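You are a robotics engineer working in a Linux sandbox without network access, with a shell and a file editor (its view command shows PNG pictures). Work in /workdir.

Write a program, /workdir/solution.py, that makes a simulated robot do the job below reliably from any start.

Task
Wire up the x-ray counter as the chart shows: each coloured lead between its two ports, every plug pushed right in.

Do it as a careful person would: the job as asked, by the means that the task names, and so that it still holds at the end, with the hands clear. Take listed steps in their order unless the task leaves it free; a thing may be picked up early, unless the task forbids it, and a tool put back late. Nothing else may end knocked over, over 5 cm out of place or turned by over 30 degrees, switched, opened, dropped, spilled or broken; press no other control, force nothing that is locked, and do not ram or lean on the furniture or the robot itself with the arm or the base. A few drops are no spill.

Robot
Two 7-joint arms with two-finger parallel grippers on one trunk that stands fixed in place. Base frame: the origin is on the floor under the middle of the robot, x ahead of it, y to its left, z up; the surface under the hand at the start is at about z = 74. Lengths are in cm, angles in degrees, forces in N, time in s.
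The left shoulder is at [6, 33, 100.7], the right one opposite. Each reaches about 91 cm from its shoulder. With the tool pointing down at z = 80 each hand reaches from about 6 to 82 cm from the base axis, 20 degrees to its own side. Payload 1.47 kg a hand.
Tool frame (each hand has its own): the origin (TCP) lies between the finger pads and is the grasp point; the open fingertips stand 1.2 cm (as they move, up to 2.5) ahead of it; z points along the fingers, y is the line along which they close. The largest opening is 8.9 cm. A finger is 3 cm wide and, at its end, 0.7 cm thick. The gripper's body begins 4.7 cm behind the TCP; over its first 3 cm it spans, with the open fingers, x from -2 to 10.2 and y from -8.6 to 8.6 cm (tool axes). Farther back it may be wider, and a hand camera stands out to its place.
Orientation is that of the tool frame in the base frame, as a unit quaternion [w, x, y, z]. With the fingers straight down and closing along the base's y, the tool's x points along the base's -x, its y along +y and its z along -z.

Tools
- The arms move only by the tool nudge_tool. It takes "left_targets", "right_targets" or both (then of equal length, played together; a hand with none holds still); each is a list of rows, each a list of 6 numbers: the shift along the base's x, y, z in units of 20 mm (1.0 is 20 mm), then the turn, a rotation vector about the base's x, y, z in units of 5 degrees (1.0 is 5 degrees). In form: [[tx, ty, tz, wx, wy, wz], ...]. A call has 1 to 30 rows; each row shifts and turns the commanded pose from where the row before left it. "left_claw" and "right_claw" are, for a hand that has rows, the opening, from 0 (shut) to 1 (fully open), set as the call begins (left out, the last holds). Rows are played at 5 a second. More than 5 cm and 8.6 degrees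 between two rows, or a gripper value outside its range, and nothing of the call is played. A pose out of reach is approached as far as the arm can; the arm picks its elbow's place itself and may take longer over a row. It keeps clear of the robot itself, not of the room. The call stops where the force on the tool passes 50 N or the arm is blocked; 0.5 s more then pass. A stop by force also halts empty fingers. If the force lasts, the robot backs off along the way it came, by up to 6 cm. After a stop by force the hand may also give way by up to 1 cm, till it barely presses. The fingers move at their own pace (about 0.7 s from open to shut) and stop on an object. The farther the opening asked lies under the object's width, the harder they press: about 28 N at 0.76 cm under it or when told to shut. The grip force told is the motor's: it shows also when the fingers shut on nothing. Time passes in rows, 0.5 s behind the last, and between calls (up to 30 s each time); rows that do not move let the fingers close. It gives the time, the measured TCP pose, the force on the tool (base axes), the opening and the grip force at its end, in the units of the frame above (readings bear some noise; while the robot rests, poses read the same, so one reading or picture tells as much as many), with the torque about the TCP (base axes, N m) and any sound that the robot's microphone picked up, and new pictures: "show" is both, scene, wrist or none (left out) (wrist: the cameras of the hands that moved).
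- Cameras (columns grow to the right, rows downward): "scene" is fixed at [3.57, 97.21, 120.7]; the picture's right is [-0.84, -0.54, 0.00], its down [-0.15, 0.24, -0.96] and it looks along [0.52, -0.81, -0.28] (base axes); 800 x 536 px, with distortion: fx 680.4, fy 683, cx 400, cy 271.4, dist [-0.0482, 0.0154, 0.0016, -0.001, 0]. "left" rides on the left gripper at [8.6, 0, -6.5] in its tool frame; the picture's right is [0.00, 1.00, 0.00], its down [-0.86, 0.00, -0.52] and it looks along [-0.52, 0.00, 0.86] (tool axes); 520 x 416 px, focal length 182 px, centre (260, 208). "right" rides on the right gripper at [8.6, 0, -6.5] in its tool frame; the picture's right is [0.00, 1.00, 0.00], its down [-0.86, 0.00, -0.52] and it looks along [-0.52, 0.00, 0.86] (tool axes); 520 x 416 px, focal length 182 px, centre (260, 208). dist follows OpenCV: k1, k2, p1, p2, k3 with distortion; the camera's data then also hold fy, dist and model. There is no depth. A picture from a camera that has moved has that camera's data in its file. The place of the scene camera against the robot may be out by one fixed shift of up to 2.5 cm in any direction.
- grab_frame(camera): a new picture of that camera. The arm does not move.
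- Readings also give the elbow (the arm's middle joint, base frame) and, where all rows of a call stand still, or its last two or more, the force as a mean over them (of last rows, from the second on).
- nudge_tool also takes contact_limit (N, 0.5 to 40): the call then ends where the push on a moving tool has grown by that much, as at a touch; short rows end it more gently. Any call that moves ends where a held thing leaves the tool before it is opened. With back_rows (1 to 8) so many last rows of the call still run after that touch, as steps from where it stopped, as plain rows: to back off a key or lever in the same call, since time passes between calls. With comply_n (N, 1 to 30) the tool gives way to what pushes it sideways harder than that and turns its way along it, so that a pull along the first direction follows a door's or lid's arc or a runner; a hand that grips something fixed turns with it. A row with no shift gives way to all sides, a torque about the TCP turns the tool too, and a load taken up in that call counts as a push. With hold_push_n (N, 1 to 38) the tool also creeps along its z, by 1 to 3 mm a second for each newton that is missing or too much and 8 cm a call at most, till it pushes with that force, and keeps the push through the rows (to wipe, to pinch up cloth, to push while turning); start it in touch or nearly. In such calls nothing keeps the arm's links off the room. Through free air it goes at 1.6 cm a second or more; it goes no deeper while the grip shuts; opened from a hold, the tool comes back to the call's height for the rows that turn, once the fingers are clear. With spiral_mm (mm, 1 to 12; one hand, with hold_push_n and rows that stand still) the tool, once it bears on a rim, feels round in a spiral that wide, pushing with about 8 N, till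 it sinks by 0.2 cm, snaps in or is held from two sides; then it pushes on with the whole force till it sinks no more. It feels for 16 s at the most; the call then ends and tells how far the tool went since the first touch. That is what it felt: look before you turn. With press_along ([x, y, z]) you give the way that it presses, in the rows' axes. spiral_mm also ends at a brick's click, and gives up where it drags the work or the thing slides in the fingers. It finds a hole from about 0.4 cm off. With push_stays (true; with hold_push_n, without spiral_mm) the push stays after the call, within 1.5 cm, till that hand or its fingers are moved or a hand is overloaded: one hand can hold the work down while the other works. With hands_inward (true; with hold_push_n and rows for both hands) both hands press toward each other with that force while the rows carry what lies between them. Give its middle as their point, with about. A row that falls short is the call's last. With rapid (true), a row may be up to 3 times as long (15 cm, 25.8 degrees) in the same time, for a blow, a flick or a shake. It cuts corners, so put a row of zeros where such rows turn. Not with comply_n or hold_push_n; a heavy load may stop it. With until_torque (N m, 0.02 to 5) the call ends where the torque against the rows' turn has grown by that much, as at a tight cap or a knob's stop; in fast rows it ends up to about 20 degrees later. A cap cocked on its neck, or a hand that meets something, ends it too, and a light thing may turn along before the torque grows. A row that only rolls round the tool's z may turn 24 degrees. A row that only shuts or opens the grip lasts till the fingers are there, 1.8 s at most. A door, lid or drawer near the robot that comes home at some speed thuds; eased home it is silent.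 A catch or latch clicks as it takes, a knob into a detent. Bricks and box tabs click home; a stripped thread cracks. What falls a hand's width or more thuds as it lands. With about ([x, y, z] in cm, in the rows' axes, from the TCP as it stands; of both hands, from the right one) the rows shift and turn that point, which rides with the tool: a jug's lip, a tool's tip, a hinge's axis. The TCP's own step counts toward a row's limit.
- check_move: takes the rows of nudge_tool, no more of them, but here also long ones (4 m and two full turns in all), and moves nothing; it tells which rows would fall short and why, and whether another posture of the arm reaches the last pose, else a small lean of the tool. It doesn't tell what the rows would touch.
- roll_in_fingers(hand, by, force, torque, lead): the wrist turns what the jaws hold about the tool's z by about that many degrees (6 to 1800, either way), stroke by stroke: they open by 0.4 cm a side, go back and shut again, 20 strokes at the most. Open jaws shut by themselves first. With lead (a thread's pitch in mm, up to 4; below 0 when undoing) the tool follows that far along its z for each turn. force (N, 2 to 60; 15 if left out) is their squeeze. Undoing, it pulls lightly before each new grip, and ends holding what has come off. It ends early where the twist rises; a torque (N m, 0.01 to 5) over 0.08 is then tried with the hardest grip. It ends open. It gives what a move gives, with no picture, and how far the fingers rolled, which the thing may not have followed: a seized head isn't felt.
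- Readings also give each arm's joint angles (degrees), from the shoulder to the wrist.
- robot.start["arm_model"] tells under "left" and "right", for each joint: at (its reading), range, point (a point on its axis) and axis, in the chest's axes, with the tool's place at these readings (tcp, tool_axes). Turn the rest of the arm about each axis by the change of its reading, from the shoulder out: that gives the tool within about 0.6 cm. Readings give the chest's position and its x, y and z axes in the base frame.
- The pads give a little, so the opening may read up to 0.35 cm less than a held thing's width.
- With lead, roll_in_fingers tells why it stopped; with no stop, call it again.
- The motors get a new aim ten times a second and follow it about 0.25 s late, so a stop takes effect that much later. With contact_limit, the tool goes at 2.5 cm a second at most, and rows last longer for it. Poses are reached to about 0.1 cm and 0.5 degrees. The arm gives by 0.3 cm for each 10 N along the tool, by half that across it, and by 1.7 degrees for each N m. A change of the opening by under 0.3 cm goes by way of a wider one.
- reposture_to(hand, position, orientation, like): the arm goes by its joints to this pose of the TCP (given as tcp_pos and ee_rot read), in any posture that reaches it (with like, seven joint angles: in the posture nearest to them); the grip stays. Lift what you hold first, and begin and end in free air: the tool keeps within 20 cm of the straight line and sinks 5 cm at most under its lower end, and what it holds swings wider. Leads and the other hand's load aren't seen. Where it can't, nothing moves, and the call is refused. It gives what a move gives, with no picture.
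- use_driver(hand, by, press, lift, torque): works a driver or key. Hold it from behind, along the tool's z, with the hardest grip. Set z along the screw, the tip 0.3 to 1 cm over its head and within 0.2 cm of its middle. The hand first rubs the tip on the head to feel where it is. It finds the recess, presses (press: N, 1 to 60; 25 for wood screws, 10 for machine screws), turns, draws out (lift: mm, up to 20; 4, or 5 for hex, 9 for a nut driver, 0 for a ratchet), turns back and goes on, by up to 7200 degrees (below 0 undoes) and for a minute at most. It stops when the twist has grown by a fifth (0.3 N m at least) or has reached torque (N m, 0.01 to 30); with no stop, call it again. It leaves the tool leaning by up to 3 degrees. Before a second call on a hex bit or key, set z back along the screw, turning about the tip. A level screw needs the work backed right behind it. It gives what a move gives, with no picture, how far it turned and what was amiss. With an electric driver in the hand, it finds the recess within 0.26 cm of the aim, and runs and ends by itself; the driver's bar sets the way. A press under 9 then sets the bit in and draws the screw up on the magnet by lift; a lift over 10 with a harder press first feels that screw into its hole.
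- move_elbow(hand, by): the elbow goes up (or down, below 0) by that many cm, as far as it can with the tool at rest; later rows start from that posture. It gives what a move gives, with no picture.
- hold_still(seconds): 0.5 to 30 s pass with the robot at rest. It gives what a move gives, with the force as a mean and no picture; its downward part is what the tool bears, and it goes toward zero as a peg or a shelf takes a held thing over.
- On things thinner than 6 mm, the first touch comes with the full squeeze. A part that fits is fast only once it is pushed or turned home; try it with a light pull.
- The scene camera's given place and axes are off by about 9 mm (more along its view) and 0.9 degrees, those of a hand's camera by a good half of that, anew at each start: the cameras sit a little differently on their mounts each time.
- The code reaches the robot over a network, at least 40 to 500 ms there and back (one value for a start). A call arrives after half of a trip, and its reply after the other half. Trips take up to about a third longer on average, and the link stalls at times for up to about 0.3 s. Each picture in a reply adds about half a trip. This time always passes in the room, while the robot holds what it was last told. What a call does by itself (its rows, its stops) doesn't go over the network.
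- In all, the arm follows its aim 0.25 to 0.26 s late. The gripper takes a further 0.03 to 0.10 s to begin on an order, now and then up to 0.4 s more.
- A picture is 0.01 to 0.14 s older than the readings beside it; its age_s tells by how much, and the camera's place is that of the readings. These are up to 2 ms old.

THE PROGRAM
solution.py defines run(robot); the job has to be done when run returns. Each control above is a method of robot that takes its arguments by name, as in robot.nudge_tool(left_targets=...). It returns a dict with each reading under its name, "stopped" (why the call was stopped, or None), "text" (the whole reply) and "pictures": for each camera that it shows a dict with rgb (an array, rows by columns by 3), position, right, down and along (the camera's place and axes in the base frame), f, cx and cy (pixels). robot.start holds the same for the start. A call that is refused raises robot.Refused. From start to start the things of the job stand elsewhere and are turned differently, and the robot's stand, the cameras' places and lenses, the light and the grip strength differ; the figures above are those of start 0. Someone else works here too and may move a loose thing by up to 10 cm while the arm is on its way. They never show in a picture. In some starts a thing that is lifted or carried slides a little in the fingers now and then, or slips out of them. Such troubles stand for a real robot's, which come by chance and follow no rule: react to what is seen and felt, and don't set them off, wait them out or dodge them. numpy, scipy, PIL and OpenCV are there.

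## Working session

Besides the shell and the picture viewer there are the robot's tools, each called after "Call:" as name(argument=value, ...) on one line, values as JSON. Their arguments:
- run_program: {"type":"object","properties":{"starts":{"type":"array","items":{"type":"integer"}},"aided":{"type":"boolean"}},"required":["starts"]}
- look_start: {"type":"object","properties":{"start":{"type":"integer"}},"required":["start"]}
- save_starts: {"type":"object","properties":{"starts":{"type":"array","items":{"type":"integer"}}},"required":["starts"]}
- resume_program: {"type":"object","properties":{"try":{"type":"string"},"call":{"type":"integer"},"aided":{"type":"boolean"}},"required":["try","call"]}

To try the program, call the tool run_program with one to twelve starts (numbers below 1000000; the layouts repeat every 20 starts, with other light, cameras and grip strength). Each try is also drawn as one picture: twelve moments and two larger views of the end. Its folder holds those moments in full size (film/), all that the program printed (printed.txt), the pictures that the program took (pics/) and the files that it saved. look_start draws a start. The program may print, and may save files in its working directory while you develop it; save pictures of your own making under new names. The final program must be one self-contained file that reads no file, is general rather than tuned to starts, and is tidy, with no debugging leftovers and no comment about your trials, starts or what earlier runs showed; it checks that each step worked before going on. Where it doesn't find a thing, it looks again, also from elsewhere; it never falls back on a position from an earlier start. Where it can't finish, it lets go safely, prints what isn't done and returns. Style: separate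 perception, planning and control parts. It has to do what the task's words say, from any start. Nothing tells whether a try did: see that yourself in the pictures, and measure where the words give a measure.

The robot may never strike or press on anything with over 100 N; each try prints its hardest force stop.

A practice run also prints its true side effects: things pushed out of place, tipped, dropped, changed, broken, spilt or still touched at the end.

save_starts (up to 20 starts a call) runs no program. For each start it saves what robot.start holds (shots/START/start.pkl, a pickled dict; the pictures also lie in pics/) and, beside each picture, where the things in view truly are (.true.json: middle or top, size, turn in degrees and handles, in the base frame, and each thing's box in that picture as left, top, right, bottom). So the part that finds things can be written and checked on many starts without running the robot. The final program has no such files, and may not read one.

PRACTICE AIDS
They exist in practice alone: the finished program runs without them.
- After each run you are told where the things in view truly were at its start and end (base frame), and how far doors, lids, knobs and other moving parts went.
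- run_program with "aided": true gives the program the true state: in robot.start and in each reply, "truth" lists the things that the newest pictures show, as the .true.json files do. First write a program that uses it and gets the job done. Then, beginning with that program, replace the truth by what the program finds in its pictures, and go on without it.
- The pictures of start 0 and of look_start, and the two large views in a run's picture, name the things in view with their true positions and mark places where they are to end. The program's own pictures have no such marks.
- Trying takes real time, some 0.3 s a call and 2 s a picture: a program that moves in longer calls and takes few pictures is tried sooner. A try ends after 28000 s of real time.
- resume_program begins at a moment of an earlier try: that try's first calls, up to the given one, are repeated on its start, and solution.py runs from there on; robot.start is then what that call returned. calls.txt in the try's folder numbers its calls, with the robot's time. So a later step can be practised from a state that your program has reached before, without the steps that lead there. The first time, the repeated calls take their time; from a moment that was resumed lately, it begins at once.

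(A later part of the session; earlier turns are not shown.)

```bash
cd /workdir && cat src/c_plugs.py && cat dev/tail.py dev/x2.py && cat tmp/lib.py
```

```text
# ----------------------------------------------------------------------------------------------
# Perception: plugs
# ----------------------------------------------------------------------------------------------

# Typical (log red/green, log blue/green) of each lead, counted from that of the board.
CHROMA = {"red": (1.1, -0.15), "green": (-0.8, -0.62), "blue": (-0.33, 0.55), "yellow": (0.25, -1.3)}
# Profiles (distance behind the shoulder, radius) of a plug's barrel, boot and cable as they show.
COLOURED_PIECES = (((0.8, 0.65), (2.67, 0.65), (2.82, 0.52)),
                   ((2.8, 0.4), (4.0, 0.28)),
                   ((4.0, 0.21), (6.5, 0.21)))
COLLAR = ((0.0, 0.62), (0.8, 0.62))
SWELL = 0.3  # pixels by which blur widens a coloured outline
CABLE_SWING = ((4.9, 0.6), (7.0, 1.2))
BARREL_MIDDLE = (COLLAR_END + BARREL_END) / 2
RING = np.stack([np.cos(np.radians(np.arange(0, 360, 15))), np.sin(np.radians(np.arange(0, 360, 15)))], 1)
NORMALS = np.stack([np.cos(np.radians(np.arange(0, 360, 10))), np.sin(np.radians(np.arange(0, 360, 10)))])


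def chroma(rgb):
    log = np.log(cv2.GaussianBlur(rgb, (0, 0), 0.6) + 6.0)
    return np.stack([log[..., 0] - log[..., 1], log[..., 2] - log[..., 1]], axis=-1)


def board_chroma(view, crate):
    x, y = np.meshgrid(np.arange(-18, -3, 0.5), np.arange(-10, 25, 0.5))
    samples = view.sample(chroma(view.rgb), crate.to_outer(np.stack([x, y, 0 * x], -1)), (np.nan,) * 2)
    return np.nanmedian(samples.reshape(-1, 2), axis=0)


def colour_strengths(tint):
    """For each lead colour: about 1 where the tint is that colour, 0 where it is grey or another."""
    ways = np.array([CHROMA[colour] for colour in COLOURS], np.float32)
    lengths = np.linalg.norm(ways, axis=1)
    along = tint @ (ways / lengths[:, None]).T
    nearest = along.argmax(axis=-1)
    return {colour: np.where(nearest == k, along[..., k] / lengths[k], 0.0).astype(np.float32)
            for k, colour in enumerate(COLOURS)}


class ColourView(View):
    """A view that also knows which pixels show a lead and which show the hand's own fingers."""

    def __init__(self, eye, reply):
        super().__init__(eye, reply)
        self.strength = colour_strengths(chroma(self.rgb) - eye.neutral)
        self.hand = np.zeros(self.grey.shape, np.uint8)
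        for part in finger_parts(self.opening) + body_parts()[:1]:
            pixels = np.clip(self.project(self.tool.to_outer(part)), -2000, 2000)
            if (pixels > -2000).all():
                cv2.fillConvexPoly(self.hand, cv2.convexHull(np.round(pixels).astype(np.int32)), 1)

    def leads(self, colours=COLOURS):
        return np.any([self.strength[colour] > 0.55 for colour in colours], axis=0)


def piece_distance(view, camera, plug, pixels, profile):
    """Signed pixel distance from the outline of a convex piece; `profile` lists (setback, radius)."""
    points = np.vstack([np.c_[np.full(len(RING), -setback), radius * RING] for setback, radius in profile])
    outline = view.project(plug.to_outer(points), camera)
    way = outline[-len(RING):].mean(axis=0) - outline[:len(RING)].mean(axis=0)
    normals = turn("z", bearing(way))[:2, :2] @ NORMALS
    return (pixels @ normals - (outline @ normals).max(axis=0)).max(axis=1)


class Silhouette:
    """The coloured pixels round a plug in one view, to be compared with those of a plug's pose."""

    def __init__(self, view, colour, plug, whole=False):
        self.view, self.camera = view, view.camera()
        middle = plug.to_outer([-BARREL_MIDDLE, 0, 0])
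        centre = view.project(middle)
        self.scale = view.f / max(self.camera.to_local(middle)[2], 3.0)
        reach = int(2.5 * self.scale)
        offsets = np.stack(np.meshgrid(*[np.arange(-reach, reach + 1, 1 + reach // 45)] * 2), -1).reshape(-1, 2)
        pixels = np.round(centre).astype(int) + offsets[np.linalg.norm(offsets, axis=1) <= reach]
        pixels = pixels[view.in_picture(pixels)]
        others = ndimage.binary_dilation(view.leads([c for c in COLOURS if c != colour]))
        pixels = pixels[~(others | (view.hand > 0))[pixels[:, 1], pixels[:, 0]]]
        if not whole and len(pixels):
            cable = piece_distance(view, self.camera, plug, pixels, CABLE_SWING)
            pixels = pixels[(cable > 0) & (self.distance(plug, pixels) < 0.45 * self.scale)]
        self.pixels = pixels.astype(float)
        strength = view.strength[colour][pixels[:, 1], pixels[:, 0]]
        full = np.median(strength[strength > 0.5]) if (strength > 0.5).any() else 1.0
        self.seen = np.clip((strength / full - 0.15) / 0.5, 0, 1)

    def distance(self, plug, pixels):
        def piece(profile):
            return piece_distance(self.view, self.camera, plug, pixels, profile)

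        distance = np.min([piece(profile) for profile in COLOURED_PIECES], axis=0)
        if plug.to_local(self.camera.p)[0] > -COLLAR_END:
            distance = np.maximum(distance, -piece(COLLAR))
        return distance

    def misses(self, plug, swell=SWELL):
        if not len(self.pixels):
            return np.zeros(0)
        return 0.5 - 0.5 * np.tanh(self.distance(plug, self.pixels) - swell) - self.seen

    def agreement(self, plug):
        """Overlap over union of the seen and the expected outline; 0 if too little is in view."""
        expected = self.misses(plug) + self.seen
        if expected.sum() < 1.2 * self.scale ** 2:
            return 0.0
        return float(np.minimum(expected, self.seen).sum() / np.maximum(expected, self.seen).sum())


def plug_at(middle, yaw, pitch=0.0):
    axes = attitude(yaw, pitch)
    return Pose(np.asarray(middle, float) + BARREL_MIDDLE * axes[:, 0], axes)


def barrel_middle(plug):
    return plug.to_outer([-BARREL_MIDDLE, 0.0, 0.0])


def fit_outline(views, colour, build, first, sigmas, rounds=2):
    """Fits the values from which `build` makes a plug's pose, each held near `first` by its sigma.

    Returns the pose and its agreement with each view.
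    """
    first, sigmas = np.r_[first, SWELL], np.r_[sigmas, 0.3]
    values = first
    for _ in range(rounds):
        shapes = [Silhouette(view, colour, build(values)) for view in views]

        def cost(v):
            return np.concatenate([*(shape.misses(build(v), v[-1]) for shape in shapes),
                                   0.5 * (v - first) / sigmas])

        values = least_squares(cost, values, loss="soft_l1", f_scale=0.5, x_scale=np.minimum(sigmas, 5),
                               max_nfev=15, ftol=1e-4).x
    return build(values), [shape.agreement(build(values)) for shape in shapes]


def fit_plug(views, colour, guess, flat):
    """A plug's pose from its outline: lying flat at the guess's height, or freely in space."""
    middle = barrel_middle(guess)
    if flat:
        return fit_outline(views, colour, lambda v: plug_at([v[0], v[1], middle[2]], v[2]),
                           [*middle[:2], guess.yaw], [2.0, 2.0, 30.0])
    return fit_outline(views, colour, lambda v: plug_at(v[:3], v[3], v[4]),
                       [*middle, guess.yaw, guess.pitch], [2.0, 2.0, 1.0, 30.0, 10.0])


def find_loose_plugs(view, rig, colour, seated):
    """Poses of the plugs of this colour that lie in view, the clearest first.

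    `seated` lists the ports in which this colour is plugged.
    """
    mask = (view.strength[colour] > 0.55) & (view.hand == 0)
    for port in seated:
        rim = rig.port(port).to_outer(corners((0.0, -3.2), (-0.9, 0.9), (-0.9, 0.9)))
        hull = cv2.convexHull(np.round(np.clip(view.project(rim), -2000, 2000)).astype(np.int32))
        mask &= cv2.fillConvexPoly(np.zeros_like(view.hand), hull, 1) == 0
    mask |= small_gaps(mask)
    rows, columns = np.indices(mask.shape)
    places, depth = view.on_level(np.stack([columns, rows], axis=-1), rig.board_z + PLUG_RADIUS)
    local = rig.crate.to_local(places)
    in_reach = (local[..., 0] > -30) & (local[..., 0] < 8) & (local[..., 1] > -42) & (local[..., 1] < 66)
    radius = ndimage.distance_transform_edt(mask) * depth / view.f
    labels, count = ndimage.label((radius > 0.42) & in_reach & (depth < 60))
    found = []
    for label in range(1, count + 1):
        blob = (labels == label) & (radius > 0.85 * radius[labels == label].max())
        if not 0.5 < radius[blob].max() < 1.5:
            continue
        pixel = [columns[blob].mean(), rows[blob].mean()]
        middle = view.on_level(pixel, rig.floor_z(places[blob].mean(axis=0)) + PLUG_RADIUS)[0]
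        shape = Silhouette(view, colour, plug_at(middle, 0.0), whole=True)
        yaws = np.arange(0.0, 360.0, 15.0)
        yaw = yaws[np.argmax([shape.agreement(plug_at(middle, yaw)) for yaw in yaws])]
        fits = [fit_plug([view], colour, plug_at(middle, yaw + flip), flat=True)[0] for flip in (0, 180)]
        plug = max(fits, key=shape.agreement)
        if shape.agreement(plug) > 0.5 and not rig.covers(barrel_middle(plug)) and all(
                np.linalg.norm(barrel_middle(plug) - barrel_middle(other)) > 1.0 for other, _ in found):
            found.append((plug, shape.agreement(plug)))
    return [plug for plug, _ in sorted(found, key=lambda item: -item[1])]


def small_gaps(mask):
    """The pinholes that highlights leave in a mask."""
    labels, _ = ndimage.label(~mask)
    return (np.bincount(labels.ravel()) < 25)[labels] & ~mask


def fit_loose_plug(views, colour, guess, floor):
    """A loose plug's pose from several views, the first from above; None if they do not agree.

    The plug may lie flat, or be raised and tilted by a cable.
    """
    sight = views[0].camera().p - barrel_middle(guess)
    guesses = [guess.shifted(sight * height / sight[2]) for height in np.arange(0.0, 5.0, 0.7)]
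    start = max(guesses, key=lambda pose: Silhouette(views[1], colour, pose).agreement(pose))
    plug, agreements = fit_plug(views, colour, start, flat=False)
    x, y, z = barrel_middle(plug)
    if abs(plug.pitch) < 2.0 and z < floor + PLUG_RADIUS + 0.12:
        plug, agreements = fit_plug(views, colour, plug_at([x, y, floor + PLUG_RADIUS], plug.yaw), flat=True)
    return plug if sorted(agreements)[-2] > 0.65 and agreements[-1] > 0.5 else None


def sits_as_gripped(view, colour, grip):
    """Whether the plug in the fingers shows where the grip says it is."""
    def build(v):
        return view.tool @ Grip(*v[:3]).plug_in_tool.shifted([0.0, v[3], 0.0])

    values = [grip.setback, grip.height, grip.tilt, 0.0]
    plug, (agreement,) = fit_outline([view], colour, build, values, [0.3, 0.15, 5.0, 0.1], rounds=3)
    seen = Grip.between(view.tool, plug)
    moved = view.project(barrel_middle(plug))[1] - view.project(barrel_middle(build(values)))[1]
    return (agreement > 0.7 and abs(moved) < 2.2 and abs(seen.tilt - grip.tilt) < 9.0
            and abs(seen.setback - grip.setback) < 0.45)


def shows_port(view, socket):
    """Whether a plug in this socket would show well enough to be measured."""
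    ends = socket.to_outer(corners((0.0, -BOOT_END), (-1.0, 1.0), (0.0,)))
    pixels = np.round(view.project(ends)).astype(int)
    sight = view.camera().p - socket.p
    return (view.in_picture(pixels, 4).all() and not view.hand[pixels[:, 1], pixels[:, 0]].any()
            and np.linalg.norm(sight) < 36.0 and unit(sight)[2] > 0.7)


def plug_gap(view, colour, socket):
    """How far the plug in this socket is from being right in; None if there is none."""
    def build(v):
        return socket @ Pose(np.array([-v[0], v[1], 0.0]), attitude(0.0, v[2]))

    guesses = [[gap, 0.0, 0.0] for gap in np.arange(0.0, PIN_LENGTH[colour], 0.6)]
    first = max(guesses, key=lambda v: Silhouette(view, colour, build(v)).agreement(build(v)))
    plug, (agreement,) = fit_outline([view], colour, build, first, [1.0, 0.3, 2.0])
    gap = -socket.to_local(plug.p)[0]
    return gap if agreement > 0.6 and gap < PIN_LENGTH[colour] + 0.2 else None


def lead_cover(view, plug, xs, ys, z, colours=COLOURS):
    """Square centimetres of lead that show on a level patch, given in the plug's level frame."""
    step = 0.1
    x, y = np.meshgrid(np.arange(*xs, step), np.arange(*ys, step))
    points = level_pose(*plug.p[:2], z, plug.yaw).to_outer(np.stack([x, y, 0 * x], axis=-1))
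    return float(view.sample(view.leads(colours), points).sum() * step ** 2)


import pickle as _pk, time as _time
np.set_printoptions(precision=2, suppress=True, linewidth=200)
_S = {'n': 0, 'job': None}
def _note(*a):
    with open('log.txt', 'a') as f: print(*a, file=f)
def _loc(arm, pose):
    l = arm.rig.crate.inverse() @ pose
    return f"({l.p[0]:.2f},{l.p[1]:.2f},{l.p[2]:.2f}) y{l.yaw:.0f} p{l.pitch:.1f}"
def _save(name, reply, arm=None):
    d = dict(reply); d['pictures'] = {c: {**p, 'rgb': cv2.imencode('.png', np.asarray(p['rgb']))[1]} for c, p in reply.get('pictures', {}).items()}
    if arm is not None and arm.rig is not None:
        d['dbg'] = dict(hand=arm.hand, error=arm.eye.error, neutral=arm.eye.neutral, mount=(arm.eye.mount.p, arm.eye.mount.R),
                        rig={k: (u.p, u.R) for k, u in arm.rig.units.items()}, seated=dict(_S['job'].progress.gaps),
                        load=arm.load and (arm.load[0], arm.load[1].setback, arm.load[1].height, arm.load[1].tilt))
    _pk.dump(d, open(name + '.pkl', 'wb'))
_play = Arm.play
def _play2(self, rows, opening=None, look=False, **o):
    r = _play(self, rows, opening, look, **o); l = self.reply; h = self.hand; _S['n'] += 1
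    ex = [x[:230].replace('the force on the tool changed by as much as was asked', 'TOUCH') for x in l['text'].split('\n') if not x.startswith(('left_', 'right_', 'clock', 'chest', 'left joints', 'right joints', 'stops so far', 'hardest press'))]
    ex = [x[:x.index('TOUCH') + 5] if 'TOUCH' in x else x for x in ex]
    tag = ''
    if l.get('pictures'): tag = f"PIC {_S['n']:03d}"; _save(f"v{_S['n']:03d}", l, self)
    a = wrist_angles(h, self.pose); p = self.rig.crate.to_local(self.pose.p) if self.rig else self.pose.p
    _note(f"  {_S['n']:3d} t{l['clock']:6.1f} {h[0]} n{len(rows):2d} p{p} a{np.round(a,1)} F{np.round(self.force,1)} w{self.opening:.2f} g{l[h+'_gripper_force']:.0f} ey{l[h+'_elbow'][1]:.0f}", {k: v for k, v in o.items() if k != 'press_along'} or '', tag, ex or '')
    if l.get('pictures') and 'truth' in l and self.load:
        T = [t for t in l['truth'] if t['name'] == self.load[0] + ' plug']
        if T:
            P = self.pose @ self.load[1].plug_in_tool; c = P.to_outer([PIN_LENGTH[self.load[0]] / 2 - 2, 0, 0])
            t = min(T, key=lambda t: np.linalg.norm(t['centre'] - c))
            _note('        truth-believed', t['centre'] - c, 'tilt', t['tilt'], 'believed pitch', round(P.pitch, 1))
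    return r
Arm.play = _play2
def _trace(owner, name, show, before=None):
    f = getattr(owner, name) if not isinstance(owner, dict) else owner[name]
    def g(*a, **k):
        if before: _note('=====', name, before(*a, **k))
        try: r = f(*a, **k)
        except Hitch as e:
            _note('!!', name, 'HITCH', e); raise
        m = show and show(r, *a, **k)
        if m: _note('#', name, m)
        return r
    if isinstance(owner, dict): owner[name] = g
    else: setattr(owner, name, g)
_G = globals()
def _arm(v): return _S['job'].arms[v.eye.hand]
def _truth(arm, colour, pose):
    T = [t for t in arm.reply.get('truth', []) if t['name'] == colour + ' plug']
    if not T: return ''
    c = pose.to_outer([PIN_LENGTH[colour] / 2 - 2, 0, 0]); t = min(T, key=lambda t: np.linalg.norm(t['centre'] - c))
    return f" T{t['centre'] - c} tilt {t['tilt']}"
_fo = fit_outline
def fit_outline(*a, **k):
    _S['fit'] = _fo(*a, **k); return _S['fit']
def _held(r, v, c, grip):
    G = Grip.between(v.tool, _S['fit'][0]); px = v.project(barrel_middle(_S['fit'][0]))[1] - v.project(barrel_middle(v.tool @ grip.plug_in_tool))[1]
    return f"{r} d {G.setback-grip.setback:.2f} {G.height-grip.height:.2f} {G.tilt-grip.tilt:.1f} px {px:.1f} agree {_S['fit'][1][0]:.2f}"
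_trace(_G, 'calibrate', lambda r, eye, *a: f"{eye.hand} {eye.error} miss {r[1]:.2f} {r[0].crate.p} {r[0].crate.yaw:.2f} n {len(a[1][-1][1])}")
_trace(_G, 'find_loose_plugs', lambda r, v, rig, c, *a: r and c + ' ' + '; '.join(f"{_loc(_arm(v), p)}" for p in r))
_trace(_G, 'fit_plug', lambda r, vs, c, g, flat: len(vs) > 1 and f"{c} flat={flat} {_loc(_arm(vs[0]), r[0])} {np.array(r[1])}" + _truth(_arm(vs[0]), c, r[0]))
_trace(_G, 'plan_grasp', lambda r, *a, **k: f"open {r.opening} sb {r.grip.setback:.2f} h {r.grip.height:.2f} tilt {r.grip.tilt:.1f} bite {r.grip.bite:.2f} roll {wrist_angles('left', r.tool)[2]:.0f} cost {r.cost:.2f}" if r else 'none')
_trace(_G, 'sits_as_gripped', _held)
_trace(_G, 'port_shift', lambda r, v, rig, port, *a: f"{port} {r}")
_trace(_G, 'read_chart', lambda r, *a: f"{r}")
_trace(_G, 'find_unit', lambda r, v, ports, guess: f"{len(ports)} " + (f"{guess.to_local(r[0].p)} {r[0].yaw - guess.yaw:.1f}" if r else 'none'))
_trace(_G, 'plan_resting_place', lambda r, rig, v, *a: _loc(_arm(v), r))
_trace(_G, 'plug_gap', lambda r, v, c, s: (r is not None or _S['fit'][1][0] > 0.4) and f"{c} y{_arm(v).rig.y_of(s):.0f} gap {r if r is None else round(r, 2)} agree {_S['fit'][1][0]:.2f}" + _truth(_arm(v), c, s))
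_trace(Job, 'connect', None, lambda job, e: f"{e.colour} {e.port} {e.hand} y{e.plug_y:.1f}")
_trace(Job, 'drag', None, lambda job, e, s: f"{e.colour} {e.hand} {s:.1f}")
_trace(Job, 'press_home', None, lambda job, port: port)
for _n in ('search', 'recover', 'withdraw'): _trace(Job, _n, None, lambda job: '')
_init = Job.__init__
def _init2(self, robot):
    _init(self, robot); _S['job'] = self
Job.__init__ = _init2
_run = run
def run(robot):
    t0 = _time.time()
    _run(robot)
    print('sim', max(a.reply['clock'] for a in _S['job'].arms.values()), 'real', round(_time.time() - t0), 'grip', _S.get('grip'))
_trace(Job, 'pick_up', lambda r, job, arm, *a: _S.update(grip=arm.reply[arm.hand + '_gripper_force']))


_F = {'on': False, 'done': set(), 'port': None}
def _once(kind, *ports):
    if _F['on'] and _F['port'] in ports and (kind, _F['port']) not in _F['done']:
        _F['done'].add((kind, _F['port'])); _note('*** FAULT', kind, _F['port']); return True
_lu = Job.line_up_with_port
def _lu2(self, arm, port):
    _F['port'] = port
    if _once('slid', 'AMPLIFIER IN'):
        self.descend(arm, plugging_pose(arm.rig.port(port), arm.load[1], 3.0)); raise Hitch('injected slide')
    if _once('drop', 'AMPLIFIER OUT', 'DETECTOR SIGNAL'):
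        g = plugging_pose(arm.rig.port(port), arm.load[1], 3.0)
        self.travel(arm, rise_pose(self.room(arm), g, arm.points)); arm.set_opening(2.5); arm.set_opening(0.0); raise Hitch('injected drop')
    s = _lu(self, arm, port)
    for ports, d in ((('ANALYSER IN',), 0.5 * UP), (('HV SUPPLY OUT',), -0.5 * UP)):
        if _once('aim', *ports):
            s = s.shifted(d); arm.line_up(plugging_pose(s, arm.load[1], PIN_LENGTH[arm.load[0]] + 0.6), s.axis)
    return s
Job.line_up_with_port = _lu2
_push = Arm.push
def _push2(self, way, force, **o):
    if _once('weak', 'ANALYSER OUT', 'DETECTOR HV', 'COUNTER IN'): force = 3.0
    return _push(self, way, force, **o)
Arm.push = _push2
_run2 = run
def run(robot):
    _F['on'] = round(robot.start['left_tcp_pos'][0], 2) in (36.4, 38.87, 36.41)
    print('faults', _F['on'])
    _run2(robot)
import pickle,sys,json,time,glob,os
for _n in ['a_geometry','b_sockets','c_plugs','c2_chart','d_plan','e_control']:
    if os.path.exists(f'/workdir/src/{_n}.py'): exec(compile(open(f'/workdir/src/{_n}.py').read(),f'/workdir/src/{_n}.py','exec'))
np.set_printoptions(precision=2,suppress=True,linewidth=200)
def load(p): return pickle.load(open(p,'rb'))
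def draw_plug(im,view,plug,z=1,col=(255,255,255)):
    for f,r in [((COLLAR_END,.7),(BARREL_END,.7)),((BARREL_END,.4),(BOOT_END,.28))]:
        pts=np.vstack([np.c_[np.full(len(RING),-s),rad*RING] for s,rad in (f,r)])
        px=np.clip((view.project(plug.to_outer(pts))+.5)*z-.5,-3000,3000)
        cv2.polylines(im,[cv2.convexHull(np.round(px*16).astype(np.int32))],True,col,1,cv2.LINE_AA,4)
def bgr(view,z=1): return cv2.resize(view.rgb[:,:,::-1].astype(np.uint8),None,fx=z,fy=z,interpolation=cv2.INTER_CUBIC)
def sheet(ims,cols,name='tmp/a.png'):
    ims=list(ims)
    while len(ims)%cols: ims.append(ims[0]*0)
    cv2.imwrite(name,np.vstack([np.hstack(ims[i:i+cols]) for i in range(0,len(ims),cols)]))
def calib007(s,h):
    d=load(f'shots/{s}/start.pkl'); eye=Eye(d,h); g=find_board([View(Eye(d,h),d) for h in HANDS])
    V=[View(eye,load(f'runs/007_start{s}/{h}{i}.pkl')) for i in range(4)]
    m=match_ports(V[0],'crate',g,4); m2=match_ports(V[0],'detector',m[0]@level_pose(0,30,0,0),4)
    rig=Rig({'crate':m[0],'detector':m2[0]}); S=[(V[0],{**m[1],**m2[1]})]
    for v in V[1:]:
        S.append((v,track_ports(v,rig,PORTS,1.2))); rig,e=calibrate(eye,rig,S)
    eye.neutral=board_chroma(V[0],rig.crate)
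    return eye,rig
def loadv(p):
    d=load(p)
    for c in d['pictures']: d['pictures'][c]['rgb']=cv2.imdecode(d['pictures'][c]['rgb'],1)
    if 'dbg' not in d: return d,None,None,None
    g=d['dbg']; eye=Eye(d,g['hand']); eye.mount=Pose(*g['mount']); eye.error=g['error']; eye.neutral=g['neutral']
    rig=Rig({k:Pose(*v) for k,v in g['rig'].items()})
    return d,ColourView(eye,d),rig,g
```

```bash
cd /workdir && for s in 0 1 5 6 7 8; do echo "== $s"; ls runs/009_start$s | head -8; wc -l runs/009_start$s/log.txt; cut -c1-200 runs/009_start$s/printed.txt | head -30; done
```

```text
== 0
calls.txt
film
film.png
log.txt
pics
printed.txt
solution.py
v002.pkl
732 runs/009_start0/log.txt
faults True
Trying again: injected slide.
Trying again: there is no room to grasp the blue plug.
Trying again: there is no room to grasp the blue plug.
Trying again: there is no room to grasp the blue plug.
Trying again: there is no room to grasp the blue plug.
Trying again: the green plug is not where it was.
Trying again: the green plug is not where it was.
Trying again: there is no room to grasp the blue plug.
Trying again: there is no room to grasp the blue plug.
Trying again: there is no room to grasp the blue plug.
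Trying again: there is no room to grasp the blue plug.
Trying again: there is no room to grasp the blue plug.
Not done: the green lead is not right in DETECTOR SIGNAL.
Not done: the blue lead is not right in AMPLIFIER OUT.
sim 917.7 real 1610 grip 28.4
== 1
calls.txt
film
film.png
log.txt
pics
printed.txt
solution.py
v002.pkl
584 runs/009_start1/log.txt
faults False
Trying again: there is no room to grasp the blue plug.
Trying again: there is no room to grasp the blue plug.
Trying again: there is no room to grasp the blue plug.
Trying again: there is no room to grasp the blue plug.
Trying again: the left hand fell short of its goal.
Trying again: the left hand fell short of its goal.
Trying again: the left hand fell short of its goal.
Trying again: the left hand fell short of its goal.
Trying again: the blue plug is not where it was.
Trying again: there is no room to grasp the blue plug.
Trying again: there is no room to grasp the blue plug.
Trying again: there is no room to grasp the blue plug.
Trying again: the left hand fell short of its goal.
Trying again: the left hand fell short of its goal.
Trying again: the left hand fell short of its goal.
Trying again: the left hand fell short of its goal.
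Trying again: the blue plug is not where it was.
Trying again: the left hand fell short of its goal.
Not done: the green lead is not right in DETECTOR SIGNAL.
Not done: the blue lead is not right in AMPLIFIER OUT.
sim 720.0 real 1332 grip 22.9
== 5
calls.txt
film
film.png
log.txt
pics
printed.txt
solution.py
v002.pkl
1168 runs/009_start5/log.txt
faults True
Looking again: the right hand was stopped: stopped in row 9 (right hand): the arm was blocked (forearm on something outside); the commanded pose is now the measured one.
Trying again: the right hand was stopped: stopped in row 5 (right hand): the arm was blocked; the commanded pose is now the measured one.
Letting go: the right hand was stopped: stopped in row 2 (right hand): the arm was blocked (forearm on something outside); the commanded pose is now the measured one.
Trying again: the right hand was stopped: stopped in row 2 (right hand): the arm was blocked (forearm on something outside); the commanded pose is now the measured one.
Letting go: the right hand was stopped: stopped in row 2 (right hand): the arm was blocked (forearm on something outside); the commanded pose is now the measured one.
Trying again: the right hand was stopped: stopped in row 2 (right hand): the arm was blocked (forearm on something outside); the commanded pose is now the measured one.
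Letting go: the right hand was stopped: stopped in row 2 (right hand): the arm was blocked (forearm on something outside); the commanded pose is now the measured one.
Trying again: the right hand was stopped: stopped in row 2 (right hand): the arm was blocked (forearm on something outside); the commanded pose is now the measured one.
Letting go: the right hand was stopped: stopped in row 2 (right hand): the arm was blocked (forearm on something outside); the commanded pose is now the measured one.
Trying again: the right hand was stopped: stopped in row 2 (right hand): the arm was blocked (forearm on something outside); the commanded pose is now the measured one.
Letting go: the right hand was stopped: stopped in row 2 (right hand): the arm was blocked (forearm on something outside); the commanded pose is now the measured one.
Trying again: the right hand was stopped: stopped in row 2 (right hand): the arm was blocked (forearm on something outside); the commanded pose is now the measured one.
Letting go: the right hand was stopped: stopped in row 2 (right hand): the arm was blocked (forearm on something outside); the commanded pose is now the measured one.
Trying again: the right hand was stopped: stopped in row 2 (right hand): the arm was blocked (forearm on something outside); the commanded pose is now the measured one.
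Letting go: the right hand was stopped: stopped in row 2 (right hand): the arm was blocked (forearm on something outside); the commanded pose is now the measured one.
Trying again: the right hand was stopped: stopped in row 2 (right hand): the arm was blocked (forearm on something outside); the commanded pose is now the measured one.
Letting go: the right hand was stopped: stopped in row 2 (right hand): the arm was blocked; the commanded pose is now the measured one.
Trying again: the right hand was stopped: stopped in row 3 (right hand): the arm was blocked; the commanded pose is now the measured one.
Letting go: the right hand was stopped: stopped in row 2 (right hand): the arm was blocked; the commanded pose is now the measured one.
Trying again: the right hand was stopped: stopped in row 2 (right hand): the arm was blocked (forearm on something outside); the commanded pose is now the measured one.
Letting go: the right hand was stopped: stopped in row 3 (right hand): the arm was blocked (forearm on something outside); the commanded pose is now the measured one.
Trying again: the right hand was stopped: stopped in row 4 (right hand): the arm was blocked (forearm on something outside); the commanded pose is now the measured one.
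Letting go: the right hand was stopped: stopped in row 2 (right hand): the arm was blocked (forearm on something outside); the commanded pose is now the measured one.
Trying again: the right hand was stopped: stopped in row 2 (right hand): the arm was blocked (forearm on something outside); the commanded pose is now the measured one.
Letting go: the right hand was stopped: stopped in row 2 (right hand): the arm was blocked; the commanded pose is now the measured one.
Trying again: the right hand was stopped: stopped in row 2 (right hand): the arm was blocked; the commanded pose is now the measured one.
Letting go: the right hand was stopped: stopped in row 2 (right hand): the arm was blocked (forearm on something outside); the commanded pose is now the measured one.
Trying again: the right hand was stopped: stopped in row 2 (right hand): the arm was blocked (forearm on something outside); the commanded pose is now the measured one.
Letting go: the right hand was stopped: stopped in row 2 (right hand): the arm was blocked; the commanded pose is now the measured one.
== 6
calls.txt
film
film.png
log.txt
pics
printed.txt
solution.py
v002.pkl
486 runs/009_start6/log.txt
faults False
Trying again: the right hand fell short of its goal.
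Letting go: the right hand was stopped: stopped in row 2 (right hand): the arm was blocked; the commanded pose is now the measured one.
Trying again: the right hand was stopped: stopped in row 2 (right hand): the arm was blocked (forearm on something outside); the commanded pose is now the measured one.
Letting go: the right hand was stopped: stopped in row 2 (right hand): the arm was blocked (forearm on something outside); the commanded pose is now the measured one.
Trying again: the right hand was stopped: stopped in row 2 (right hand): the arm was blocked (forearm on something outside); the commanded pose is now the measured one.
Letting go: the right hand was stopped: stopped in row 2 (right hand): the arm was blocked; the commanded pose is now the measured one.
Trying again: the right hand was stopped: stopped in row 2 (right hand): the arm was blocked (forearm on something outside); the commanded pose is now the measured one.
Letting go: the right hand was stopped: stopped in row 2 (right hand): the arm was blocked (forearm on something outside); the commanded pose is now the measured one.
Trying again: the right hand was stopped: stopped in row 2 (right hand): the arm was blocked (forearm on something outside); the commanded pose is now the measured one.
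Letting go: the right hand was stopped: stopped in row 2 (right hand): the arm was blocked (forearm on something outside); the commanded pose is now the measured one.
Trying again: the right hand was stopped: stopped in row 2 (right hand): the arm was blocked (forearm on something outside); the commanded pose is now the measured one.
Letting go: the right hand was stopped: stopped in row 2 (right hand): the arm was blocked (forearm on something outside); the commanded pose is now the measured one.
Trying again: the right hand was stopped: stopped in row 2 (right hand): the arm was blocked (forearm on something outside); the commanded pose is now the measured one.
Letting go: the right hand was stopped: stopped in row 1 (right hand): the arm was blocked (forearm on something outside); the commanded pose is now the measured one.
Trying again: the right hand was stopped: stopped in row 2 (right hand): the arm was blocked (forearm on something outside); the commanded pose is now the measured one.
Letting go: the right hand was stopped: stopped in row 2 (right hand): the arm was blocked (forearm on something outside); the commanded pose is now the measured one.
Trying again: the right hand was stopped: stopped in row 2 (right hand): the arm was blocked (forearm on something outside); the commanded pose is now the measured one.
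Letting go: the right hand was stopped: stopped in row 2 (right hand): the arm was blocked (forearm on something outside); the commanded pose is now the measured one.
Trying again: the right hand was stopped: stopped in row 2 (right hand): the arm was blocked (forearm on something outside); the commanded pose is now the measured one.
Letting go: the right hand was stopped: stopped in row 1 (right hand): the arm was blocked (forearm on something outside); the commanded pose is now the measured one.
Trying again: the right hand was stopped: stopped in row 1 (right hand): the arm was blocked (hand on the robot's body); the commanded pose is now the measured one.
Letting go: the right hand was stopped: stopped in row 1 (right hand): the arm was blocked (hand on the robot's body); the commanded pose is now the measured one.
Trying again: the right hand was stopped: stopped in row 1 (right hand): the arm was blocked (hand on the robot's body); the commanded pose is now the measured one.
Letting go: the right hand was stopped: stopped in row 1 (right hand): the arm was blocked (hand on the robot's body); the commanded pose is now the measured one.
Trying again: the right hand was stopped: stopped in row 1 (right hand): the arm was blocked (hand on the robot's body); the commanded pose is now the measured one.
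Letting go: the right hand was stopped: stopped in row 1 (right hand): the arm was blocked (hand on the robot's body); the commanded pose is now the measured one.
Trying again: the right hand was stopped: stopped in row 1 (right hand): the arm was blocked (hand on the robot's body); the commanded pose is now the measured one.
Letting go: the right hand was stopped: stopped in row 1 (right hand): the arm was blocked (hand on the robot's body); the commanded pose is now the measured one.
Trying again: the right hand was stopped: stopped in row 1 (right hand): the arm was blocked (hand on the robot's body); the commanded pose is now the measured one.
== 7
calls.txt
film
film.png
log.txt
pics
printed.txt
solution.py
v002.pkl
883 runs/009_start7/log.txt
faults True
Trying again: injected slide.
Trying again: the blue plug needs another grip.
Trying again: the blue plug needs another grip.
Trying again: the fingers did not shut on the blue plug alone.
Trying again: the fingers did not shut on the blue plug alone.
Trying again: the left hand fell short of its goal.
Trying again: the left hand fell short of its goal.
Trying again: the yellow plug is not where it was.
Trying again: the left hand fell short of its goal.
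Trying again: the left hand fell short of its goal.
Trying again: the blue plug is not where it was.
Trying again: injected drop.
Trying again: the blue plug is not where it was.
Trying again: the blue plug has slid in the fingers.
Trying again: the left hand fell short of its goal.
Trying again: the left hand fell short of its goal.
Trying again: the left hand fell short of its goal.
Trying again: the left hand fell short of its goal.
Trying again: the blue plug is not where it was.
Trying again: the left hand fell short of its goal.
Not done: the green lead is not right in DETECTOR SIGNAL.
Not done: the blue lead is not right in AMPLIFIER OUT.
sim 1165.1 real 2468 grip 28.3
== 8
calls.txt
film
film.png
log.txt
pics
printed.txt
solution.py
v002.pkl
449 runs/009_start8/log.txt
faults False
Trying again: the blue plug needs another grip.
Trying again: the left hand fell short of its goal.
Trying again: the left hand fell short of its goal.
Trying again: the left hand fell short of its goal.
Trying again: the left hand fell short of its goal.
Trying again: the left hand fell short of its goal.
Trying again: the left hand fell short of its goal.
Trying again: the left hand fell short of its goal.
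Trying again: the left hand fell short of its goal.
Trying again: the left hand fell short of its goal.
Not done: the green lead is not right in DETECTOR SIGNAL.
sim 650.4 real 1182 grip 27.9
```

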